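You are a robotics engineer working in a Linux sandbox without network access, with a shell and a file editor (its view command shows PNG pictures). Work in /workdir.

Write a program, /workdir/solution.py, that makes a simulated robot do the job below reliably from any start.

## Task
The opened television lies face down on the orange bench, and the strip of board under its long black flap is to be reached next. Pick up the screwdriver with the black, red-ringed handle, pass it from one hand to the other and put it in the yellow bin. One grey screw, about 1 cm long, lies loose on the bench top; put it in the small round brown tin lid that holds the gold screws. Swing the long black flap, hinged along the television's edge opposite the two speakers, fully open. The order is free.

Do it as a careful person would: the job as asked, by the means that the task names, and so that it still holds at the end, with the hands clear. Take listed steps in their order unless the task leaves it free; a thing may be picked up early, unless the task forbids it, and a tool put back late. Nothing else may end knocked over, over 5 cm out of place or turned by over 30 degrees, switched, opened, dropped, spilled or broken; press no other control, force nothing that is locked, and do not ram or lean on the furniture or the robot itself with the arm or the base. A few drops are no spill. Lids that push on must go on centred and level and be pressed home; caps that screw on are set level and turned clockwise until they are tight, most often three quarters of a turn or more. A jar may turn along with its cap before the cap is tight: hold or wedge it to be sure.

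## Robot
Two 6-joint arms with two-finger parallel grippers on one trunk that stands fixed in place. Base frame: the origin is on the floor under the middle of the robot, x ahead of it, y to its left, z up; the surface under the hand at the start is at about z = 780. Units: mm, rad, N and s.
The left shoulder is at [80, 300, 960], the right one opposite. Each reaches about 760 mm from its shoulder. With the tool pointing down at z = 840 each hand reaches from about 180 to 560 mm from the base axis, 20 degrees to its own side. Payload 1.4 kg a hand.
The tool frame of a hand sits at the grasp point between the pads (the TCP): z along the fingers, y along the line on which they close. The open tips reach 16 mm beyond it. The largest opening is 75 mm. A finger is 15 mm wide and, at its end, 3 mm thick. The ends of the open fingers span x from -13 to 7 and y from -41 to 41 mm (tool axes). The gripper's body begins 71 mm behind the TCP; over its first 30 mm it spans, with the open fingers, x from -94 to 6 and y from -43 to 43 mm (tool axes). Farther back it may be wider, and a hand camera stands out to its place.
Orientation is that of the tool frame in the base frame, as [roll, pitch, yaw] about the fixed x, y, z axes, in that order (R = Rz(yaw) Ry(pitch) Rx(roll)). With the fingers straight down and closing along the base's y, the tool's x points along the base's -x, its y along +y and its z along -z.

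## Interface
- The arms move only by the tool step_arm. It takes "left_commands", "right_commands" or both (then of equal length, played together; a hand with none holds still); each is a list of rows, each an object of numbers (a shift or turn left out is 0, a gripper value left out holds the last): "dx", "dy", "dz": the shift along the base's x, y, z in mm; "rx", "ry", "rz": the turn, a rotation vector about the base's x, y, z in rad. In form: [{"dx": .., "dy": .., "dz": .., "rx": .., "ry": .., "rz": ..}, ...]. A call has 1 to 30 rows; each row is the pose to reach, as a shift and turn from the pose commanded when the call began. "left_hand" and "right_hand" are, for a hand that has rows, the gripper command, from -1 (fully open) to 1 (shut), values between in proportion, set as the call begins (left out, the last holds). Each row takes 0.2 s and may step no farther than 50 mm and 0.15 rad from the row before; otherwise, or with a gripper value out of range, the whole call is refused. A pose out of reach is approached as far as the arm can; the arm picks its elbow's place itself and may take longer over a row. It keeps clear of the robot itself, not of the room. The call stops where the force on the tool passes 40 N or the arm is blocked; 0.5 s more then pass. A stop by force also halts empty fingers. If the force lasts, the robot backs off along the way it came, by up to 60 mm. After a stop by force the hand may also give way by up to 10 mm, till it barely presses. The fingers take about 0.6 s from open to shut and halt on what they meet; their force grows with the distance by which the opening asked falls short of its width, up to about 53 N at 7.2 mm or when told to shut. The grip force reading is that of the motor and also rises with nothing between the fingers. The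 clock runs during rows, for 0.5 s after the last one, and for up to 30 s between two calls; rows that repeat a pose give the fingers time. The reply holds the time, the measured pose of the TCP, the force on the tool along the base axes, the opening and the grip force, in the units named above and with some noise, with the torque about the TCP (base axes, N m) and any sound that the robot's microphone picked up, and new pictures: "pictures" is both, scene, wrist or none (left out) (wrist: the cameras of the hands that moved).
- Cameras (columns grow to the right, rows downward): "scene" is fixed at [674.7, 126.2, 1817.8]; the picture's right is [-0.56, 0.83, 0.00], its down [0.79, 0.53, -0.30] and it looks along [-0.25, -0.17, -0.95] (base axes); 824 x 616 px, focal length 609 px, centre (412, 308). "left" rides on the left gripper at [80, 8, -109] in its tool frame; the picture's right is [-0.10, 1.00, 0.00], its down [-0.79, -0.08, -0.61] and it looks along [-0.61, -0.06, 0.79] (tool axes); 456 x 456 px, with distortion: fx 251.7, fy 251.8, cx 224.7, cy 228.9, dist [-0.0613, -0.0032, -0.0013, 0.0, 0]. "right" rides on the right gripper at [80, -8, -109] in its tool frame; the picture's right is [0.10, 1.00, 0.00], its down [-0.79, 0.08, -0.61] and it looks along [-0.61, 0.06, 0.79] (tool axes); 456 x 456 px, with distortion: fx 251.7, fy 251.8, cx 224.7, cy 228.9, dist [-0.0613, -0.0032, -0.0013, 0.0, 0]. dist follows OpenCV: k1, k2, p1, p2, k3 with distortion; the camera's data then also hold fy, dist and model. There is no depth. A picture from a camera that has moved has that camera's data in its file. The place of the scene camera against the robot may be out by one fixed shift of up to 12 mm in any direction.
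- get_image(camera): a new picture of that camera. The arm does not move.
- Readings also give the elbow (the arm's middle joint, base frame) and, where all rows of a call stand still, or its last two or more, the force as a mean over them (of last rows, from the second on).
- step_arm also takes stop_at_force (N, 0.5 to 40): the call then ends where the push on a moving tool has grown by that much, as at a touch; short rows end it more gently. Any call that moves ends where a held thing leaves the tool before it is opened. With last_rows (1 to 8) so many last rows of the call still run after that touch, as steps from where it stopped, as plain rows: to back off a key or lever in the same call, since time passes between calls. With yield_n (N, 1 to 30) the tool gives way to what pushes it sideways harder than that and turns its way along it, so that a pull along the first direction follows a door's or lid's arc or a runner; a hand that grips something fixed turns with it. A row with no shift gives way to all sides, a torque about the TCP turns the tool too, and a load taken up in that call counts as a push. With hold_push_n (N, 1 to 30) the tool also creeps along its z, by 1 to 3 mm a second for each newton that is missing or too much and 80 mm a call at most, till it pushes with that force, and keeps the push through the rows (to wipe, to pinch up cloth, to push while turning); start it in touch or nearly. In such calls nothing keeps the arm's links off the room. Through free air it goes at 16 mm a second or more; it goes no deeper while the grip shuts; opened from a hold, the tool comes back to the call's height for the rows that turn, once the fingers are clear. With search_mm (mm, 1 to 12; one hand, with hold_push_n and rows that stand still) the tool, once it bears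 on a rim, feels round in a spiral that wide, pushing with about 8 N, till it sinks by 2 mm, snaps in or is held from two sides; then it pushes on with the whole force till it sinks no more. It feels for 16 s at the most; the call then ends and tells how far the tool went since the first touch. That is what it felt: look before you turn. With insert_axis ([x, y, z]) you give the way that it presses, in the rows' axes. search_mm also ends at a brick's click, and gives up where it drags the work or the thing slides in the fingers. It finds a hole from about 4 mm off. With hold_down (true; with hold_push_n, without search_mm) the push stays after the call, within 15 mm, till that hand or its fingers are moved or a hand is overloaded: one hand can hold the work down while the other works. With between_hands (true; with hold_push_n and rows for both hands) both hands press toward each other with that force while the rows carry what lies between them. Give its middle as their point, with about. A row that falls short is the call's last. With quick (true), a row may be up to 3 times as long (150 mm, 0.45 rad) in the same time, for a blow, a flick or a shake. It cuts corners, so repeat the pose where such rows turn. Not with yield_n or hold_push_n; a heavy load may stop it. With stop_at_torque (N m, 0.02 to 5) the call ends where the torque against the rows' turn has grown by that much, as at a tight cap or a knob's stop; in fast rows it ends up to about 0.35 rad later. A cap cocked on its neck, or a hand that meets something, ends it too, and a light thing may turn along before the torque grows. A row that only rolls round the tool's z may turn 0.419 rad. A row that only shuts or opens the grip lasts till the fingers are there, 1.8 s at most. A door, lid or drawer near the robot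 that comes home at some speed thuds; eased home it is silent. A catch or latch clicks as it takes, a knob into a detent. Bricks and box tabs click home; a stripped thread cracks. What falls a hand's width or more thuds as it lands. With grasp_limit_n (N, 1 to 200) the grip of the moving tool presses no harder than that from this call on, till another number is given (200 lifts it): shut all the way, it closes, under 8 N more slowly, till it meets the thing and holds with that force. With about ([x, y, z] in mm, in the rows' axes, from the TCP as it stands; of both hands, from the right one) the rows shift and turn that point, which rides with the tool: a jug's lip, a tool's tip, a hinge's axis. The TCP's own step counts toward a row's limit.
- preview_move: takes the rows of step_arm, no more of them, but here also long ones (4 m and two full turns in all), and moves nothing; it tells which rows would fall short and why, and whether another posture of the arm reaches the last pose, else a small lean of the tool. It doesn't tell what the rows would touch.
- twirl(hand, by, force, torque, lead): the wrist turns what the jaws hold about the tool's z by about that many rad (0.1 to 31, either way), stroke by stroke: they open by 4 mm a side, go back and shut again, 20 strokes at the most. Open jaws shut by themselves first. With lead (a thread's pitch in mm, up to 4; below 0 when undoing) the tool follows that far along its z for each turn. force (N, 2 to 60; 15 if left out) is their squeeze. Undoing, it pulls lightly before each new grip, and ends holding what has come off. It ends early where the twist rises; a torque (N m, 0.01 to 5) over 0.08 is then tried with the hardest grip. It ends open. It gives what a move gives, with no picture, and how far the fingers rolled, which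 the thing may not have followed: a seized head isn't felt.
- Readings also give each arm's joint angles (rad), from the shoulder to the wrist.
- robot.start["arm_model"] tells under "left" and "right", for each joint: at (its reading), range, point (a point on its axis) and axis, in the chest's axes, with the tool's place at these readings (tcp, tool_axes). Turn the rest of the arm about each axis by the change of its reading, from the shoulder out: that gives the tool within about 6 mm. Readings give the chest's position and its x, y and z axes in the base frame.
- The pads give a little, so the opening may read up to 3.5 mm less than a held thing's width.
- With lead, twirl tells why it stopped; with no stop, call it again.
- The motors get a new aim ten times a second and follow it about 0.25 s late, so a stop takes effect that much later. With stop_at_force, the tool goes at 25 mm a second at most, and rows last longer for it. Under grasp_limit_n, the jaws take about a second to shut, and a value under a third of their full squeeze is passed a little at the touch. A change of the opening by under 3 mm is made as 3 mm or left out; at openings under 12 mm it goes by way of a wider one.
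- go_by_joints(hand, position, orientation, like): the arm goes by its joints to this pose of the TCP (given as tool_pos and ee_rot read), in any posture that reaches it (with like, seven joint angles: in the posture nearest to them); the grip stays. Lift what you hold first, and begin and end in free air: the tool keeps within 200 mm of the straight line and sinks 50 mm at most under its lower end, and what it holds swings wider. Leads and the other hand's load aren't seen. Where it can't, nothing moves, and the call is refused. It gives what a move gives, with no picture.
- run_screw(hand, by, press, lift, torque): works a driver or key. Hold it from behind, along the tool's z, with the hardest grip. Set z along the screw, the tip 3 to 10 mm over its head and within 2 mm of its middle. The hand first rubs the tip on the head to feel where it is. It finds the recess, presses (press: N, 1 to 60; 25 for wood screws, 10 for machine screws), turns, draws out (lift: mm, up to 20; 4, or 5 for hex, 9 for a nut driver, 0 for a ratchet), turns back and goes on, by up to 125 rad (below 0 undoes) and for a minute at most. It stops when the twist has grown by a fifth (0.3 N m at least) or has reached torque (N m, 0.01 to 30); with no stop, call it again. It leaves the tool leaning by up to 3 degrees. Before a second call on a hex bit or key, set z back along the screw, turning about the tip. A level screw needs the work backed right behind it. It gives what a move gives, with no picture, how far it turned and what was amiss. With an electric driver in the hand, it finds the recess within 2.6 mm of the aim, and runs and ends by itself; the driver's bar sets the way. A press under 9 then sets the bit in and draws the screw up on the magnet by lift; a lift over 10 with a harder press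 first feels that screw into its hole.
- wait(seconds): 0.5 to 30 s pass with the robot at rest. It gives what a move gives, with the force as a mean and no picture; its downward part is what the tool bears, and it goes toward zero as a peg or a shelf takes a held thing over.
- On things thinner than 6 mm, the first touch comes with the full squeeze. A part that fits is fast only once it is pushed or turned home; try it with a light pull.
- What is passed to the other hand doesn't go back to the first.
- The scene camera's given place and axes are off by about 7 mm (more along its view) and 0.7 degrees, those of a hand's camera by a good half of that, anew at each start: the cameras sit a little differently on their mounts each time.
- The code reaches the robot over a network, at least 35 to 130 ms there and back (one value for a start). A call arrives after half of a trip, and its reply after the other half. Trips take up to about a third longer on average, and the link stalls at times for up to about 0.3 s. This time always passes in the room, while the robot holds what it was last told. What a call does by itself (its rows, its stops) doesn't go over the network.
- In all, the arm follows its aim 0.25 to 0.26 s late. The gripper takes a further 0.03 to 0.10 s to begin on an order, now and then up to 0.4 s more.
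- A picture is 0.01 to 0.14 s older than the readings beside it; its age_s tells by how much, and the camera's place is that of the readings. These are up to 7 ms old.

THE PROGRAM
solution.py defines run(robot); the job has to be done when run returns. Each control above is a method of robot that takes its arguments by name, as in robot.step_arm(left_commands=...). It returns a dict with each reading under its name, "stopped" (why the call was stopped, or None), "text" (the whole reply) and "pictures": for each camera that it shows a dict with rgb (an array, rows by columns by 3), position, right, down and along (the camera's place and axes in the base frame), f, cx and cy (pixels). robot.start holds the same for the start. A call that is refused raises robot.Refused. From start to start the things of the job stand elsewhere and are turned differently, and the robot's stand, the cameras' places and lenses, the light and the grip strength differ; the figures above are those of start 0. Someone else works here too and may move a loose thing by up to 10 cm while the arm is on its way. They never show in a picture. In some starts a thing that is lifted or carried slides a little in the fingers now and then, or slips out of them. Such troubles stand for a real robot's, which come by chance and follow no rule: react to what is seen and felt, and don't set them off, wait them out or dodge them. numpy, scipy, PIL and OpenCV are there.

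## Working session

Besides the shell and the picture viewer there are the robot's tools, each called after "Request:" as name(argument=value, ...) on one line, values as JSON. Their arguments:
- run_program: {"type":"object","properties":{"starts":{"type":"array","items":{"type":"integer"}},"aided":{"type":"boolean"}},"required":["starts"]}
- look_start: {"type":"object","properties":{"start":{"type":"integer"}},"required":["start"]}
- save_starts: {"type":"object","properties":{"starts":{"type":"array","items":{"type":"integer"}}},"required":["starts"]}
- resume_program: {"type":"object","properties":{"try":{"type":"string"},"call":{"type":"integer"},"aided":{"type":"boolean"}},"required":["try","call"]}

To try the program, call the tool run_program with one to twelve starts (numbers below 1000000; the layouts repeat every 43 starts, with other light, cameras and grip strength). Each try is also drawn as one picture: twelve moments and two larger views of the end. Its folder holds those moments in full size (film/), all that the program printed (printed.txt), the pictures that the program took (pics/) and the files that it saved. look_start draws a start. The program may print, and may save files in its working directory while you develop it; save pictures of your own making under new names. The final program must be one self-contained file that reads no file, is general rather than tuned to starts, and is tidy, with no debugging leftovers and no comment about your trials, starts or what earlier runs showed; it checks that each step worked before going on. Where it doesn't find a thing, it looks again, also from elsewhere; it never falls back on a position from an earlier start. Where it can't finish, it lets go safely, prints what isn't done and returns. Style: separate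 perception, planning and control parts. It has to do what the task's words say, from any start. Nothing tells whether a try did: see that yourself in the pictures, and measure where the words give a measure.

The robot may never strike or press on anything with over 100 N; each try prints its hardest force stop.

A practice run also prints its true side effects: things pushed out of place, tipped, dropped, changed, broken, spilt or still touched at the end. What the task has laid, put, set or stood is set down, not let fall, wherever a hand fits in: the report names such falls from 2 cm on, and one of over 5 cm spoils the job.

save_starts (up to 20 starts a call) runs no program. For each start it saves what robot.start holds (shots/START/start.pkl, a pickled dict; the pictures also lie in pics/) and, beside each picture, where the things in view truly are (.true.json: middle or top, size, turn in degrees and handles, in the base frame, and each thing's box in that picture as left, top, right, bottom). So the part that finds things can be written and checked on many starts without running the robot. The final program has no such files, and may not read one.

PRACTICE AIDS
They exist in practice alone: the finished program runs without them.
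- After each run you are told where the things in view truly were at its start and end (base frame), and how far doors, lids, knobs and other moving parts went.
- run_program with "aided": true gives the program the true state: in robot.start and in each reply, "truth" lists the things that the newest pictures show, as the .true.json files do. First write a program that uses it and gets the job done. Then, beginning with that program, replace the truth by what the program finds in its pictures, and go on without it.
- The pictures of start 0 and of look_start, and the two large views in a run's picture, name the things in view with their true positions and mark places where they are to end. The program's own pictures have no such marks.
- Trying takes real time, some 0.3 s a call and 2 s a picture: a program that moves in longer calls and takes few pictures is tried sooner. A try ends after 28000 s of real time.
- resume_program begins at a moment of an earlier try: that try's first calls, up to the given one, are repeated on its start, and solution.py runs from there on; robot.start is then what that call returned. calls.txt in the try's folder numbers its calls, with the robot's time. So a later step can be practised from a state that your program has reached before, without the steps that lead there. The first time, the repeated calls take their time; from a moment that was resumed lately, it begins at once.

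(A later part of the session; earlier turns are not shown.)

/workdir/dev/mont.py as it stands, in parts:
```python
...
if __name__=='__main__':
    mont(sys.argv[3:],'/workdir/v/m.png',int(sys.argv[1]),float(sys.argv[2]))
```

```bash
cd /workdir && cat > dev/crop.py <<'E'
import sys,glob,cv2,numpy as np
# crop.py run cam first last cols [x0 y0 w h scale]
run,cam,a,b,cols=sys.argv[1:6]; a,b,cols=int(a),int(b),int(cols)
x0,y0,w,h,k=map(float,sys.argv[6:11]) if len(sys.argv)>6 else (0,0,456,456,.7)
x0,y0,w,h=map(int,(x0,y0,w,h))
F=[f for f in sorted(glob.glob(f'/workdir/runs/{run}/pics/*_{cam}.png')) if a<=int(f.split('/')[-1][:3])<=b]
I=[]
for f in F:
    im=cv2.resize(cv2.imread(f)[y0:y0+h,x0:x0+w],None,fx=k,fy=k,interpolation=cv2.INTER_CUBIC if k>1 else cv2.INTER_AREA)
    cv2.putText(im,f.split('/')[-1][:-4],(3,14),0,.5,(255,255,255)); I.append(im)
cols=min(cols,len(I))
while len(I)%cols: I.append(I[0]*0)
cv2.imwrite('/workdir/v/m.png',np.vstack([np.hstack(I[i:i+cols]) for i in range(0,len(I),cols)])); print(len(F))
E
python3 dev/crop.py 009_start2 right 48 99 4 150 130 150 130 2.4
```

```text
9
```

View /workdir/v/m.png

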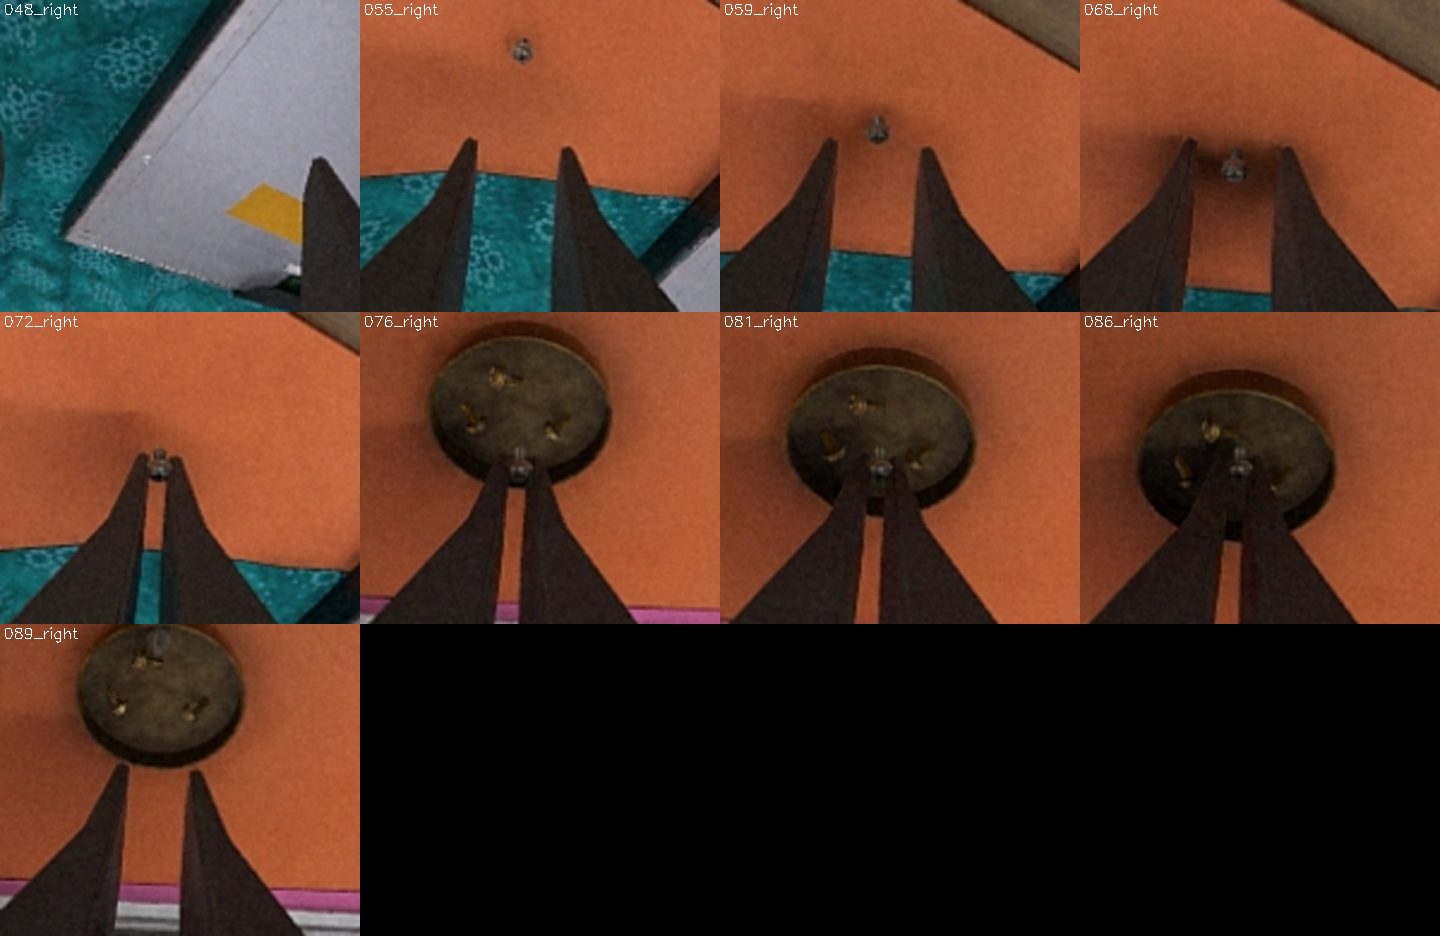

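```bash
cd /workdir && wc -l src/*.py dev/*.py && cat src/a_geometry.py src/b_camera.py
```

```text
   200 src/a_geometry.py
   482 src/b_camera.py
   350 src/c_things.py
   148 src/d_planning.py
   194 src/e_control.py
   166 src/f_job.py
    84 dev/ba.py
    70 dev/ba2.py
    30 dev/cache.py
  1540 dev/core.py
    13 dev/crop.py
    16 dev/d1.py
    18 dev/d2.py
    20 dev/d3.py
    12 dev/d4.py
    18 dev/d5.py
    17 dev/d6.py
    10 dev/ed.py
    21 dev/geo.py
    38 dev/kin.py
    46 dev/lib.py
    12 dev/mont.py
    23 dev/rec.py
    17 dev/tab.py
    11 dev/x1.py
    28 dev/x_survey.py
  3584 total
"""Television bench job for a two-armed robot.

The grey screw goes into the tin lid, the screwdriver goes from the left hand to the right and
into the yellow bin, and the television's flap is swung open.

The arms' readings are some degrees off, so each picture is registered to a map of the bench.
That gives the true pose of the hand that took it, and every grasp is steered by such pictures.

Parts: geometry, perception, planning, control, job. Units: mm, rad, N.
"""
from copy import copy
from dataclasses import dataclass, field, replace
from itertools import combinations, permutations, product

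import cv2
import numpy as np
from scipy import ndimage, optimize, sparse
from scipy.spatial import cKDTree
from scipy.spatial.transform import Rotation

# =================================================================================================
# Geometry
# =================================================================================================

DEG = np.pi / 180
X_AXIS, Y_AXIS, UP = np.eye(3)
BENCH_Z = 780.0
SAFE_Z = BENCH_Z + 105                  # fingertips this high pass over everything
FULL_OPENING = 75.0
TIP = np.array([0.0, 0.0, 16.0])        # middle of the fingers' ends, in the tool frame
TIP_HALF_WIDTH = 6.5


def unit(vector):
    return np.asarray(vector, float) / np.linalg.norm(vector)


def rotation(vector):
    return cv2.Rodrigues(np.asarray(vector, float))[0]


def rotation_vector(matrix):
    return cv2.Rodrigues(matrix)[0].ravel()


def heading(yaw):
    return np.array([np.cos(yaw), np.sin(yaw), 0.0])


def yaw_of(vector):
    return float(np.arctan2(vector[1], vector[0]))


def wrapped(angle):
    return (angle + np.pi) % (2 * np.pi) - np.pi


def grid(*axes):
    """All combinations of the given coordinates, one point a row."""
    return np.stack(np.meshgrid(*axes, indexing="ij"), -1).reshape(-1, len(axes)).astype(float)


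def hand_axes(yaw, lean=0.0, tilt=0.0):
    """Tool axes of a hand that points down, with its camera on the side away from `yaw`.

    The fingers lean towards `yaw` by `lean` and to the left of it by `tilt`.
    """
    return (rotation(UP * yaw) @ rotation(X_AXIS * tilt) @ rotation(-Y_AXIS * lean)
            @ np.diag([-1.0, 1.0, -1.0]))


@dataclass(frozen=True)
class Pose:
    p: np.ndarray
    R: np.ndarray

    @staticmethod
    def flat(position, yaw):
        return Pose(np.array(position, float), rotation(UP * yaw))

    @staticmethod
    def of_tip(tip, axes):
        """The tool pose that has the fingers' ends at `tip`."""
        return Pose(tip - axes @ TIP, axes)

    def __matmul__(self, other):
        return Pose(self.apply(other.p), self.R @ other.R)

    def apply(self, points):
        return np.asarray(points, float) @ self.R.T + self.p

    def local(self, points):
        return (np.asarray(points, float) - self.p) @ self.R

    def inverse(self):
        return Pose(-self.p @ self.R, self.R.T)

    def shifted(self, shift):
        return Pose(self.p + shift, self.R)

    def at_height(self, z):
        """The same pose with the fingers' ends at this height."""
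        return self.shifted((z - self.tip[2]) * UP)

    def towards(self, other, share):
        turn = rotation_vector(other.R @ self.R.T)
        return Pose(self.p + share * (other.p - self.p), rotation(share * turn) @ self.R)

    @property
    def tip(self):
        return self.apply(TIP)

    @property
    def yaw(self):
        return yaw_of(self.R[:, 0])


class Chain:
    """Kinematics of one arm."""

    JOINTS = [0, 1, 3, 4, 5, 6]
    LIMIT_MARGIN = 0.05
    LEAST_ELBOW_BEND = 0.45
    TURN_WEIGHT = 200.0

    def __init__(self, start, side):
        model = start["arm_model"][side]
        chest = Pose(np.array(start["chest position"]), np.array(start["chest axes"]).T)
        self.home = np.array(model["at"])[self.JOINTS]
        low, high = np.array(model["range"])[self.JOINTS].T
        self.low, self.high = low + self.LIMIT_MARGIN, high - self.LIMIT_MARGIN
        self.low[2] = self.LEAST_ELBOW_BEND
        self.points = chest.apply(np.array(model["point"])[self.JOINTS])
        self.axes = np.array([unit(chest.R @ a) for a in np.array(model["axis"])[self.JOINTS]])
        axes = Rotation.from_matrix(chest.R @ np.array(model["tool_axes"]).T).as_matrix()
        self.tool = Pose(chest.apply(model["tcp"]), axes)

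    def _links(self, q):
        link, axes, points = Pose(np.zeros(3), np.eye(3)), [], []
        for axis, point, angle in zip(self.axes, self.points, q - self.home):
            axes.append(link.R @ axis)
            points.append(link.apply(point))
            turn = rotation(axis * angle)
            link = link @ Pose(point - turn @ point, turn)
        return link @ self.tool, np.array(axes), np.array(points)

    def pose(self, q):
        return self._links(q)[0]

    def jacobian(self, q, point=None):
        """Shift of `point` (else of the TCP) and turn of the tool for each joint."""
        tool, axes, points = self._links(q)
        arms = (tool.p if point is None else point) - points
        return np.vstack([np.cross(axes, arms).T, axes.T])

    def azimuth(self, point):
        """The direction in which the arm reaches out to `point`."""
        return yaw_of(np.asarray(point) - self.points[0])

    def solve(self, goal, seed=None, error=0.0):
        """Joint readings for the tool pose `goal`, or None; true angles = readings + error."""
        q = np.array(self.home if seed is None else seed)
        weights = np.repeat([1.0, self.TURN_WEIGHT], 3)
        for _ in range(40):
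            tool = self.pose(q + error)
            miss = weights * np.r_[goal.p - tool.p, rotation_vector(goal.R @ tool.R.T)]
            if np.linalg.norm(miss) < 0.02:
                return q
            J = weights[:, None] * self.jacobian(q + error)
            step = np.linalg.solve(J.T @ J + 20 * np.eye(6), J.T @ miss)
            step *= min(1.0, 0.4 / np.abs(step).max())
            q, before = np.clip(q + step, self.low, self.high), q
            if np.abs(q - before).max() < 1e-5:
                break
        return None

    def slack(self, q):
        """How far the tightest joint is from its limit."""
        return float(np.minimum(q - self.low, self.high - q).min())


# Sections of a finger from its end to its root: tool z, least and greatest tool x, thickness.
FINGER_END = [[16, -6, 6.5, 2.4], [-13, -28, 4.9, 9.4]]
FINGER_SECTIONS = [[16, -6.5, 6.5, 2.5], [-13, -35, 5.5, 9.5], [-31, -55, 6.5, 17],
                   [-43, -75, 6.5, 25], [-49, -98, 6.5, 26], [-66, -98, 6.5, 27]]


def finger_piece(sections, side, opening):
    return np.vstack([grid([back, front], side * (opening / 2 + np.array([0, thickness])), [z])
                      for z, back, front, thickness in sections])


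def hand_pieces(opening):
    """Corners of the convex pieces of a hand, in the tool frame: fingers, body, motor."""
    pieces = [finger_piece(pair, side, opening)
              for side in (-1, 1) for pair in zip(FINGER_SECTIONS, FINGER_SECTIONS[1:])]
    half_span = opening / 2 + 27
    return pieces + [grid([-98, 6], [-half_span, half_span], [-70, -58]),
                     grid([-96, 6], [-46, 46], [-88, -66]),
                     grid([-96, -14], [-30, 30], [-140, -88])]


# =================================================================================================
# Perception: cameras and the map
# =================================================================================================

@dataclass(frozen=True)
class Area:
    """A raster over the base frame's x (rows) and y (columns)."""
    x0: float
    x1: float
    y0: float
    y1: float
    step: float

    @staticmethod
    def around(point, reach, step):
        return Area(point[0] - reach, point[0] + reach, point[1] - reach, point[1] + reach, step)

    def points(self, z):
        x, y = np.meshgrid(np.arange(self.x0, self.x1, self.step),
                           np.arange(self.y0, self.y1, self.step), indexing="ij")
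        return np.stack([x, y, np.full_like(x, z)], -1)

    def holds(self, points):
        x, y = points[..., 0], points[..., 1]
        return (x > self.x0) & (x < self.x1) & (y > self.y0) & (y < self.y1)

    def point(self, row, column, z):
        return np.stack(np.broadcast_arrays(self.x0 + row * self.step,
                                            self.y0 + column * self.step, z), -1).astype(float)


WORKSPACE = Area(230, 830, -660, 640, 1.0)


class View:
    """One picture with its lens and the best known pose of its camera."""

    def __init__(self, camera, picture):
        self.camera = camera
        self.rgb = np.ascontiguousarray(picture["rgb"], dtype=np.uint8)
        axes = np.array([picture["right"], picture["down"], picture["along"]]).T
        self.pose = Pose(np.array(picture["position"], float),
                         Rotation.from_matrix(axes).as_matrix())
        self.focal = np.array([picture["f"], picture.get("fy", picture["f"])], float)
        self.centre = np.array([picture["cx"], picture["cy"]], float)
        self.distortion = np.array(picture.get("dist", np.zeros(5)), float)
        self.free = np.ones(self.rgb.shape[:2], np.uint8)       # 0 where the own hand is seen
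        self.colours = Colours(self.rgb)
        yellow = cv2.morphologyEx(np.uint8(self.colours.yellow > 0.5), cv2.MORPH_OPEN, disc(2))
        self.yellow_patches = cv2.dilate(yellow, disc(2))

    def project(self, points):
        """Pixels of base-frame points; those far outside the field of view land off the picture."""
        local = self.pose.local(points)
        depth = np.maximum(local[..., 2], 1e-3)
        x, y = local[..., 0] / depth, local[..., 1] / depth
        k1, k2, p1, p2, k3 = self.distortion
        r2 = np.minimum(x * x + y * y, 2.5)
        gain = 1 + r2 * (k1 + r2 * (k2 + r2 * k3))
        bent = np.stack([x * gain + 2 * p1 * x * y + p2 * (r2 + 2 * x * x),
                         y * gain + 2 * p2 * x * y + p1 * (r2 + 2 * y * y)], -1)
        return np.clip(bent * self.focal + self.centre, -1e4, 1e4)

    def slopes(self, pixels):
        """x/z and y/z, in the camera's axes, of the rays through these pixels."""
        lens = np.array([[self.focal[0], 0, self.centre[0]], [0, self.focal[1], self.centre[1]],
                         [0, 0, 1]])
        pixels = np.asarray(pixels, float).reshape(-1, 1, 2)
        return cv2.undistortPoints(pixels, lens, self.distortion).reshape(-1, 2)

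    def rays(self, pixels):
        slopes = self.slopes(pixels)
        return np.c_[slopes, np.ones(len(slopes))] @ self.pose.R.T

    def on_plane(self, pixels, z):
        rays = self.rays(pixels)
        return self.pose.p + rays * ((z - self.pose.p[2]) / rays[:, 2])[:, None]

    def sample(self, image, points, outside=0.0):
        """Values of `image`, which lies over this picture, at a 2-D array of base-frame points."""
        pixels = self.project(points).astype(np.float32)
        return cv2.remap(image, pixels, None, cv2.INTER_LINEAR, borderValue=(outside,) * 4)

    def pixel_size(self, points):
        return np.linalg.norm(np.asarray(points) - self.pose.p, axis=-1) / self.focal[0]

    def outline(self, pieces, margin=0):
        """Mask of the pixels that convex pieces (corners in the base frame) cover."""
        mask = np.zeros(self.rgb.shape[:2], np.uint8)
        for corners in pieces:
            a, b = np.triu_indices(len(corners), 1)
            between = [corners[a] + share * (corners[b] - corners[a]) for share in (0.33, 0.67)]
            points = np.vstack([corners] + between)
            points = points[self.pose.local(points)[:, 2] > 10]
            if len(points) > 2:
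                cv2.fillConvexPoly(mask, cv2.convexHull(self.project(points).astype(np.int32)), 1)
        return cv2.dilate(mask, disc(margin)) if margin else mask


def disc(radius):
    return cv2.getStructuringElement(cv2.MORPH_ELLIPSE, (2 * int(radius) + 1,) * 2)


def blurred(image, sigma):
    return cv2.GaussianBlur(image, (0, 0), sigma)


def ramp(value, low, high):
    return np.clip((value - low) / (high - low), 0, 1)


def hsv(rgb, sigma=0.7):
    """Hue (degrees, -180 to 180), saturation and value (0 to 1)."""
    hue, saturation, value = cv2.split(cv2.cvtColor(blurred(rgb.astype(np.float32) / 255, sigma),
                                                    cv2.COLOR_RGB2HSV))
    return (hue + 180) % 360 - 180, saturation, value


def band(value, low, high, soft):
    return ramp(value, low - soft, low + soft) * ramp(-value, -high - soft, -high + soft)


class Colours:
    """For each pixel of a picture, how alike it is (0 to 1) to the colours of the scene."""

    def __init__(self, rgb):
        self.hue, self.saturation, self.value = hsv(rgb)
        self.light = max(float(np.percentile(self.value, 90)), 0.3)

    @property
    def orange(self):
        return band(self.hue, 9, 28, 2) * ramp(self.saturation, 0.5, 0.6)

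    @property
    def wood(self):
        return band(self.hue, 15, 50, 3) * band(self.saturation, 0.17, 0.57, 0.03)

    @property
    def yellow(self):
        return band(self.hue, 26, 65, 3) * ramp(self.saturation * self.hue / 60, 0.26, 0.36)

    @property
    def teal(self):
        return ramp(abs(self.hue), 150, 165) * ramp(self.saturation, 0.35, 0.55)

    @property
    def red(self):
        return band(self.hue, -22, 7, 4) * ramp(self.saturation * self.value / self.light, 0.08, 0.35)


class Outline:
    """Measures how well the outline of a convex body lies on an edge in a picture."""

    SAMPLES = 96

    def __init__(self, view, likeness, free, width):
        self.view, self.width = view, width
        self.image = blurred(np.dstack([likeness, free]).astype(np.float32), 0.7 * width)

    def steps(self, corners):
        """Along the outline: the rise of the likeness on the way in, and whether that is seen."""
        hull = cv2.convexHull(self.view.project(corners).astype(np.float32))[:, 0]
        sides = np.roll(hull, -1, 0) - hull
        lengths = np.linalg.norm(sides, axis=1) + 1e-6
        ends = np.cumsum(lengths)
        stations = (np.arange(self.SAMPLES) + 0.5) / self.SAMPLES * ends[-1]
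        k = np.searchsorted(ends, stations)
        along = sides[k] / lengths[k, None]
        points = hull[k] + along * (stations - ends[k] + lengths[k])[:, None]
        inward = along[:, ::-1] * [-self.width, self.width]
        inside, outside = cv2.remap(self.image, np.float32([points + inward, points - inward]), None,
< truncated lines 402-405 >
...def contrast(self, corners):
        rise, seen = self.steps(corners)
        return float(np.mean(rise * seen))


def climb(score, start, stride):
    """The arguments at the peak of `score` next to `start`, and the peak's height."""
    simplex = np.vstack([start, start + stride * np.eye(len(start))])
    best = optimize.minimize(lambda x: -score(x), start, method="Nelder-Mead",
                             options=dict(initial_simplex=simplex, xatol=stride / 25, fatol=1))
    return best.x, -best.fun


def measure_mount(views, mount):
    """The camera's pose in the tool frame, from the open fingers' dark ends in its pictures."""
    lens = copy(views[0])
    darkness = np.max([view.rgb.max(2) for view in views], 0) / -100
    tips = [finger_piece(FINGER_END, side, FULL_OPENING) for side in (-1, 1)]

    def changed(change):
        return Pose(mount.p + change[:3], mount.R @ rotation(UP * change[3] / 40))

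    def score(change):
        lens.pose = changed(change)
        return sum(map(outline.contrast, tips)) - 1e-4 * change @ change

    change = np.zeros(4)
    for width in (6, 3, 1.5):
        outline = Outline(lens, darkness, np.ones_like(darkness), width)
        change, _ = climb(score, change, width / 2)
    return changed(change)


def bench_front(view):
    """A point on the bench's front edge: a bare strip of wood lies before the orange paint."""
    area, strip_width = Area(200, 560, -600, -40, 2.0), 72
    share = view.sample(view.colours.orange, area.points(BENCH_Z)).mean(1)
    row = ndimage.gaussian_filter1d(share, 3, order=1).argmax()
    return area.point(row, 150, BENCH_Z) - strip_width * X_AXIS


@dataclass(frozen=True)
class Posture:
    """An arm's joint readings, and the history that decides where in its play each joint is."""
    q: np.ndarray
    flank: np.ndarray = field(default_factory=lambda: np.zeros(6))
    travel: np.ndarray = field(default_factory=lambda: np.zeros(6))

    def moved_to(self, q):
        change = q - self.q
        return Posture(q, np.clip(self.flank + change / 0.005, -1, 1), self.travel + abs(change))


class Features:
    """Key points of a view, found in the picture as it looks from straight above."""

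    HEIGHT = BENCH_Z + 5
    HAND_RANGE = 430

    def __init__(self, view):
        area = WORKSPACE
        if view.camera != "scene":
            x, y = view.pose.p[:2]
            reach = self.HAND_RANGE
            area = Area(max(area.x0, x - reach), min(area.x1, x + reach),
                        max(area.y0, y - reach), min(area.y1, y + reach), 0.8)
        plane = area.points(self.HEIGHT)
        usable = view.sample(view.free & ~view.yellow_patches, plane)
        if view.camera != "scene":
            usable[np.linalg.norm(plane - view.pose.p, axis=-1) > self.HAND_RANGE] = 0
        left, top, width, height = cv2.boundingRect(usable)
        self.places, self.descriptors = np.zeros((0, 3)), np.zeros((0, 128), np.float32)
        if min(width, height) > 30:
            window = np.s_[top:top + height, left:left + width]
            grey = view.sample(cv2.cvtColor(view.rgb, cv2.COLOR_RGB2GRAY), plane[window])
            mask = cv2.erode(usable[window], disc(6), borderValue=0)
            keys, found = cv2.SIFT_create(2500, contrastThreshold=0.012).detectAndCompute(grey, mask)
            if keys:
                columns, rows = np.array([key.pt for key in keys]).T - 0.25
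                self.places = area.point(rows + top, columns + left, self.HEIGHT)
                self.descriptors = np.sqrt(found / found.sum(1, keepdims=True))
        self.landmarks = np.full(len(self.places), -1)
        self.slopes, self.on_bench = np.zeros((0, 2)), np.zeros(0, bool)
        if len(self.places):
            self.slopes = view.slopes(view.project(self.places))
            share = blurred(view.colours.orange + view.colours.wood, 7)
            self.on_bench = view.sample(share, self.places[None])[0] > 0.8

    def matches(self, other, gate, front):
        """Index pairs of alike points, behind x = `front`, on one of up to two common planes."""
        if min(len(self.places), len(other.places)) < 12:
            return np.zeros((0, 2), int)
        mine, theirs = self.places[:, :2], other.places[:, :2]
        likeness = self.descriptors @ other.descriptors.T
        for axis in (0, 1):
            likeness[abs(mine[:, None, axis] - theirs[None, :, axis]) > gate] = 0
        likeness[:, theirs[:, 0] < front] = 0
        i, j = np.arange(len(mine)), likeness.argmax(1)
        pairs = np.c_[i, j][(likeness.argmax(0)[j] == i) & (likeness[i, j] > 0.88)]
        kept = [pairs[:0]]
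        for _ in range(2):
            if len(pairs) < 12:
                break
            warp, inliers = cv2.findHomography(mine[pairs[:, 0]], theirs[pairs[:, 1]],
                                               cv2.RANSAC, 2.5)
            if warp is None or inliers.sum() < 12:
                break
            inliers = inliers.ravel() > 0
            kept.append(pairs[inliers])
            pairs = pairs[~inliers]
        return np.vstack(kept)


class Map:
    """Landmarks and camera poses, adjusted together.

    Each view has six unknowns: the errors of its arm's joint readings, or the shift and turn of
    the scene camera. Their prior ties the views of one arm together, so that the same model also
    predicts the error for postures from which no picture was taken.
    """

    OFFSET = np.array([0.7, 0.6, 0.7, 2.5, 2.5, 3.5]) * DEG      # fixed for a run
    PLAY = np.array([0.15, 0.2, 0.2, 0.2, 0.4, 0.2]) * DEG       # follows the last motion
    DRIFT = np.array([0.12, 0.15, 0.15, 0.2, 0.3, 0.2]) * DEG    # wanders as the joint travels
    DRIFT_TRAVEL = 0.15
    JITTER = 0.04 * DEG
    SCENE_ERROR = np.array([10, 10, 14, 0.7 * DEG, 0.7 * DEG, 0.7 * DEG])
    PIXEL_NOISE = 0.5
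    PAIRS_PER_VIEW = 5
    MATCHES_PER_PAIR = 90

    def __init__(self, chains):
        self.chains = chains
        self.mounts, self.calibrated = {}, set()
        self.views = []
        self.landmarks = np.zeros((0, 3))
        self.on_bench = np.zeros(0, bool)
        self.random = np.random.default_rng(0)

    def _covariance(self, a, b):
        """For each joint, the covariance of its reading errors at two lists of postures."""
        flank_a, flank_b = (np.array([p.flank for p in ps]).T for ps in (a, b))
        travel_a, travel_b = (np.array([p.travel for p in ps]).T for ps in (a, b))
        apart = abs(travel_a[:, :, None] - travel_b[:, None])
        offset, play, drift = (s[:, None, None] ** 2 for s in (self.OFFSET, self.PLAY, self.DRIFT))
        return (offset + play * flank_a[:, :, None] * flank_b[:, None]
                + drift * np.exp(-apart / self.DRIFT_TRAVEL))

    def _information(self, views):
        postures = [view.posture for view in views]
        return np.linalg.inv(self._covariance(postures, postures)
                             + self.JITTER ** 2 * np.eye(len(views)))

    def views_of(self, camera):
        return [view for view in self.views if view.camera == camera]

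    def joint_error(self, side, posture):
        """True minus read joint angles that are to be expected in this posture."""
        views = self.views_of(side)
        if not views:
            return np.zeros(6)
        link = self._covariance([posture], [view.posture for view in views])[:, 0]
        errors = np.array([view.error for view in views]).T
        return np.einsum("jn,jnm,jm->j", link, self._information(views), errors)

    def _place(self, view):
        """Sets the view's pose from its error; returns how the pose changes with the error."""
        if view.camera == "scene":
            view.pose = Pose(view.given.p + view.error[:3], rotation(view.error[3:]) @ view.given.R)
            return np.eye(6)
        chain, q = self.chains[view.camera], view.posture.q + view.error
        view.tool = chain.pose(q)
        view.pose = view.tool @ self.mounts[view.camera]
        return chain.jacobian(q, view.pose.p)

    def add_scene(self, view):
        """The scene camera is fixed: only its first picture enters the map."""
        known = self.views_of("scene")
        if known:
            view.pose = known[0].pose
        else:
            view.given, view.error = view.pose, np.zeros(6)
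            self._front = view.pose.local(bench_front(view))
            self._register(view)
        return view

    @property
    def front(self):
        """The x of the bench's front edge."""
        return self.views_of("scene")[0].pose.apply(self._front)[0]

    def add_hand(self, view, posture, pieces, register=True):
        """Places a hand camera's picture; `pieces` are the hand and its load, in the tool frame."""
        view.posture, view.pieces = posture, pieces
        view.error = self.joint_error(view.camera, posture)
        self._place(view)
        self._mask(view)
        if register:
            self._register(view)
        return view

    def _mask(self, view):
        margin = 2 if view.camera in self.calibrated else 15
        view.free = 1 - view.outline([view.tool.apply(piece) for piece in view.pieces], margin)

    def calibrate(self, side):
        """Corrects a hand camera's mount from the pictures so far, all with the hand open."""
        self.mounts[side] = measure_mount(self.views_of(side), self.mounts[side])
        self.calibrated.add(side)
        self.adjust()
        for view in self.views_of(side):
            self._place(view)
            self._mask(view)

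    def _register(self, view):
        view.features = new = Features(view)
        gate = 35 if len(self.views_of(view.camera)) > 1 else 70
        for other in self._neighbours(view):
            old = other.features
            pairs = self.random.permutation(new.matches(old, gate, self.front + 8))
            pairs = pairs[new.landmarks[pairs[:, 0]] < 0]
            order = np.argsort(-1 * (old.landmarks[pairs[:, 1]] >= 0) - old.on_bench[pairs[:, 1]],
                               kind="stable")
            mine, theirs = pairs[order][:self.MATCHES_PER_PAIR].T
            fresh = theirs[old.landmarks[theirs] < 0]
            old.landmarks[fresh] = len(self.landmarks) + np.arange(len(fresh))
            self.landmarks = np.vstack([self.landmarks, old.places[fresh]])
            self.on_bench = np.r_[self.on_bench, old.on_bench[fresh]]
            new.landmarks[mine] = old.landmarks[theirs]
        self.views.append(view)
        self.adjust()

    def _neighbours(self, view):
        """Earlier views that show much the same, the scene camera's among them."""
        places = view.features.places
        if not len(places):
            return []
        hands = [other for other in self.views
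                 if other.camera != "scene" and len(other.features.places)]
        tree = cKDTree(places)
        shared = [np.isfinite(tree.query(other.features.places, distance_upper_bound=12)[0]).sum()
                  / (150 + np.linalg.norm(other.pose.p - view.pose.p)) for other in hands]
        best = [hands[k] for k in np.argsort(shared)[::-1][:self.PAIRS_PER_VIEW]]
        return self.views_of("scene") + best

    def adjust(self):
        """Robust Gauss-Newton over all view errors and landmarks."""
        if not len(self.landmarks):
            return
        seen = [view.features.landmarks >= 0 for view in self.views]
        owner = np.concatenate([np.full(s.sum(), k) for k, s in enumerate(seen)])
        mark = np.concatenate([v.features.landmarks[s] for v, s in zip(self.views, seen)])
        slopes = np.vstack([v.features.slopes[s] for v, s in zip(self.views, seen)])
        prior = self._prior()
        for tolerance in (30, 8, 3, 1.5, 1.5):
            self._step(owner, mark, slopes, prior, np.where(owner == len(seen) - 1, tolerance,
                                                            min(tolerance, 3)))
        for view in self.views:
            self._place(view)
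            known = view.features.landmarks >= 0
            rays = np.c_[view.features.slopes, np.ones(len(known))] @ view.pose.R.T
            reach = (Features.HEIGHT - view.pose.p[2]) / rays[:, 2]
            view.features.places = view.pose.p + rays * reach[:, None]

    def _prior(self):
        prior = np.zeros((len(self.views), 6, len(self.views), 6))
        for camera in {view.camera for view in self.views}:
            index = [k for k, view in enumerate(self.views) if view.camera == camera]
            blocks = (self.SCENE_ERROR[:, None, None] ** -2.0 if camera == "scene"
                      else self._information(self.views_of(camera)))
            for joint, block in enumerate(blocks):
                prior[:, joint, :, joint][np.ix_(index, index)] = block
        return prior.reshape(6 * len(self.views), -1)

    def _step(self, owner, mark, slopes, prior, tolerance):
        motion = np.array([self._place(view) for view in self.views])[owner]
        axes = np.array([view.pose.R for view in self.views])[owner]
        scale = np.array([view.focal[0] for view in self.views])[owner] / self.PIXEL_NOISE
        arm = self.landmarks[mark] - np.array([view.pose.p for view in self.views])[owner]
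        local = np.einsum("ni,nij->nj", arm, axes)
        depth = np.maximum(local[:, 2:], 20)
        miss = (local[:, :2] / depth - slopes) * scale[:, None]
        weight = 1 / np.sqrt(1 + (miss ** 2).sum(1) / tolerance ** 2)
        by_point = (axes[:, :, :2] - axes[:, :, 2:] * (local[:, :2] / depth)[:, None]).swapaxes(1, 2)
        by_point = by_point * (scale * weight / depth[:, 0])[:, None, None]
        by_view = np.concatenate([-by_point, np.cross(by_point, arm[:, None])], 2) @ motion
        miss = (miss * weight[:, None]).ravel()

        rows, count = np.arange(len(mark) + 1), len(self.landmarks)
        A = sparse.bsr_array((by_view, owner, rows), shape=(len(miss), len(prior))).tocsr()
        B = sparse.bsr_array((by_point, mark, rows), shape=(len(miss), 3 * count)).tocsr()
        height = self.landmarks[:, 2] - np.where(self.on_bench, BENCH_Z, BENCH_Z + 15)
        stiffness = np.where(self.on_bench, 1 / (0.3 ** 2 + height ** 2 / 4), 1 / 150 ** 2)
        blocks = np.zeros((count, 3, 3)) + 1e-6 * np.eye(3)
        np.add.at(blocks, mark, by_point.swapaxes(1, 2) @ by_point)
        blocks[:, 2, 2] += stiffness
        pull = B.T @ miss + np.outer(stiffness * height, UP).ravel()
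        inverse = sparse.bsr_array((np.linalg.inv(blocks), np.arange(count), np.arange(count + 1)))
        coupling = A.T @ B
        reduced = coupling @ inverse.tocsr()
        errors = np.concatenate([view.error for view in self.views])
        step = -np.linalg.solve((A.T @ A - reduced @ coupling.T).toarray() + prior,
                                A.T @ miss + prior @ errors - reduced @ pull)
        self.landmarks = self.landmarks - (inverse @ (pull + coupling.T @ step)).reshape(-1, 3)
        for view, change in zip(self.views, step.reshape(-1, 6)):
            view.error = view.error + change
```

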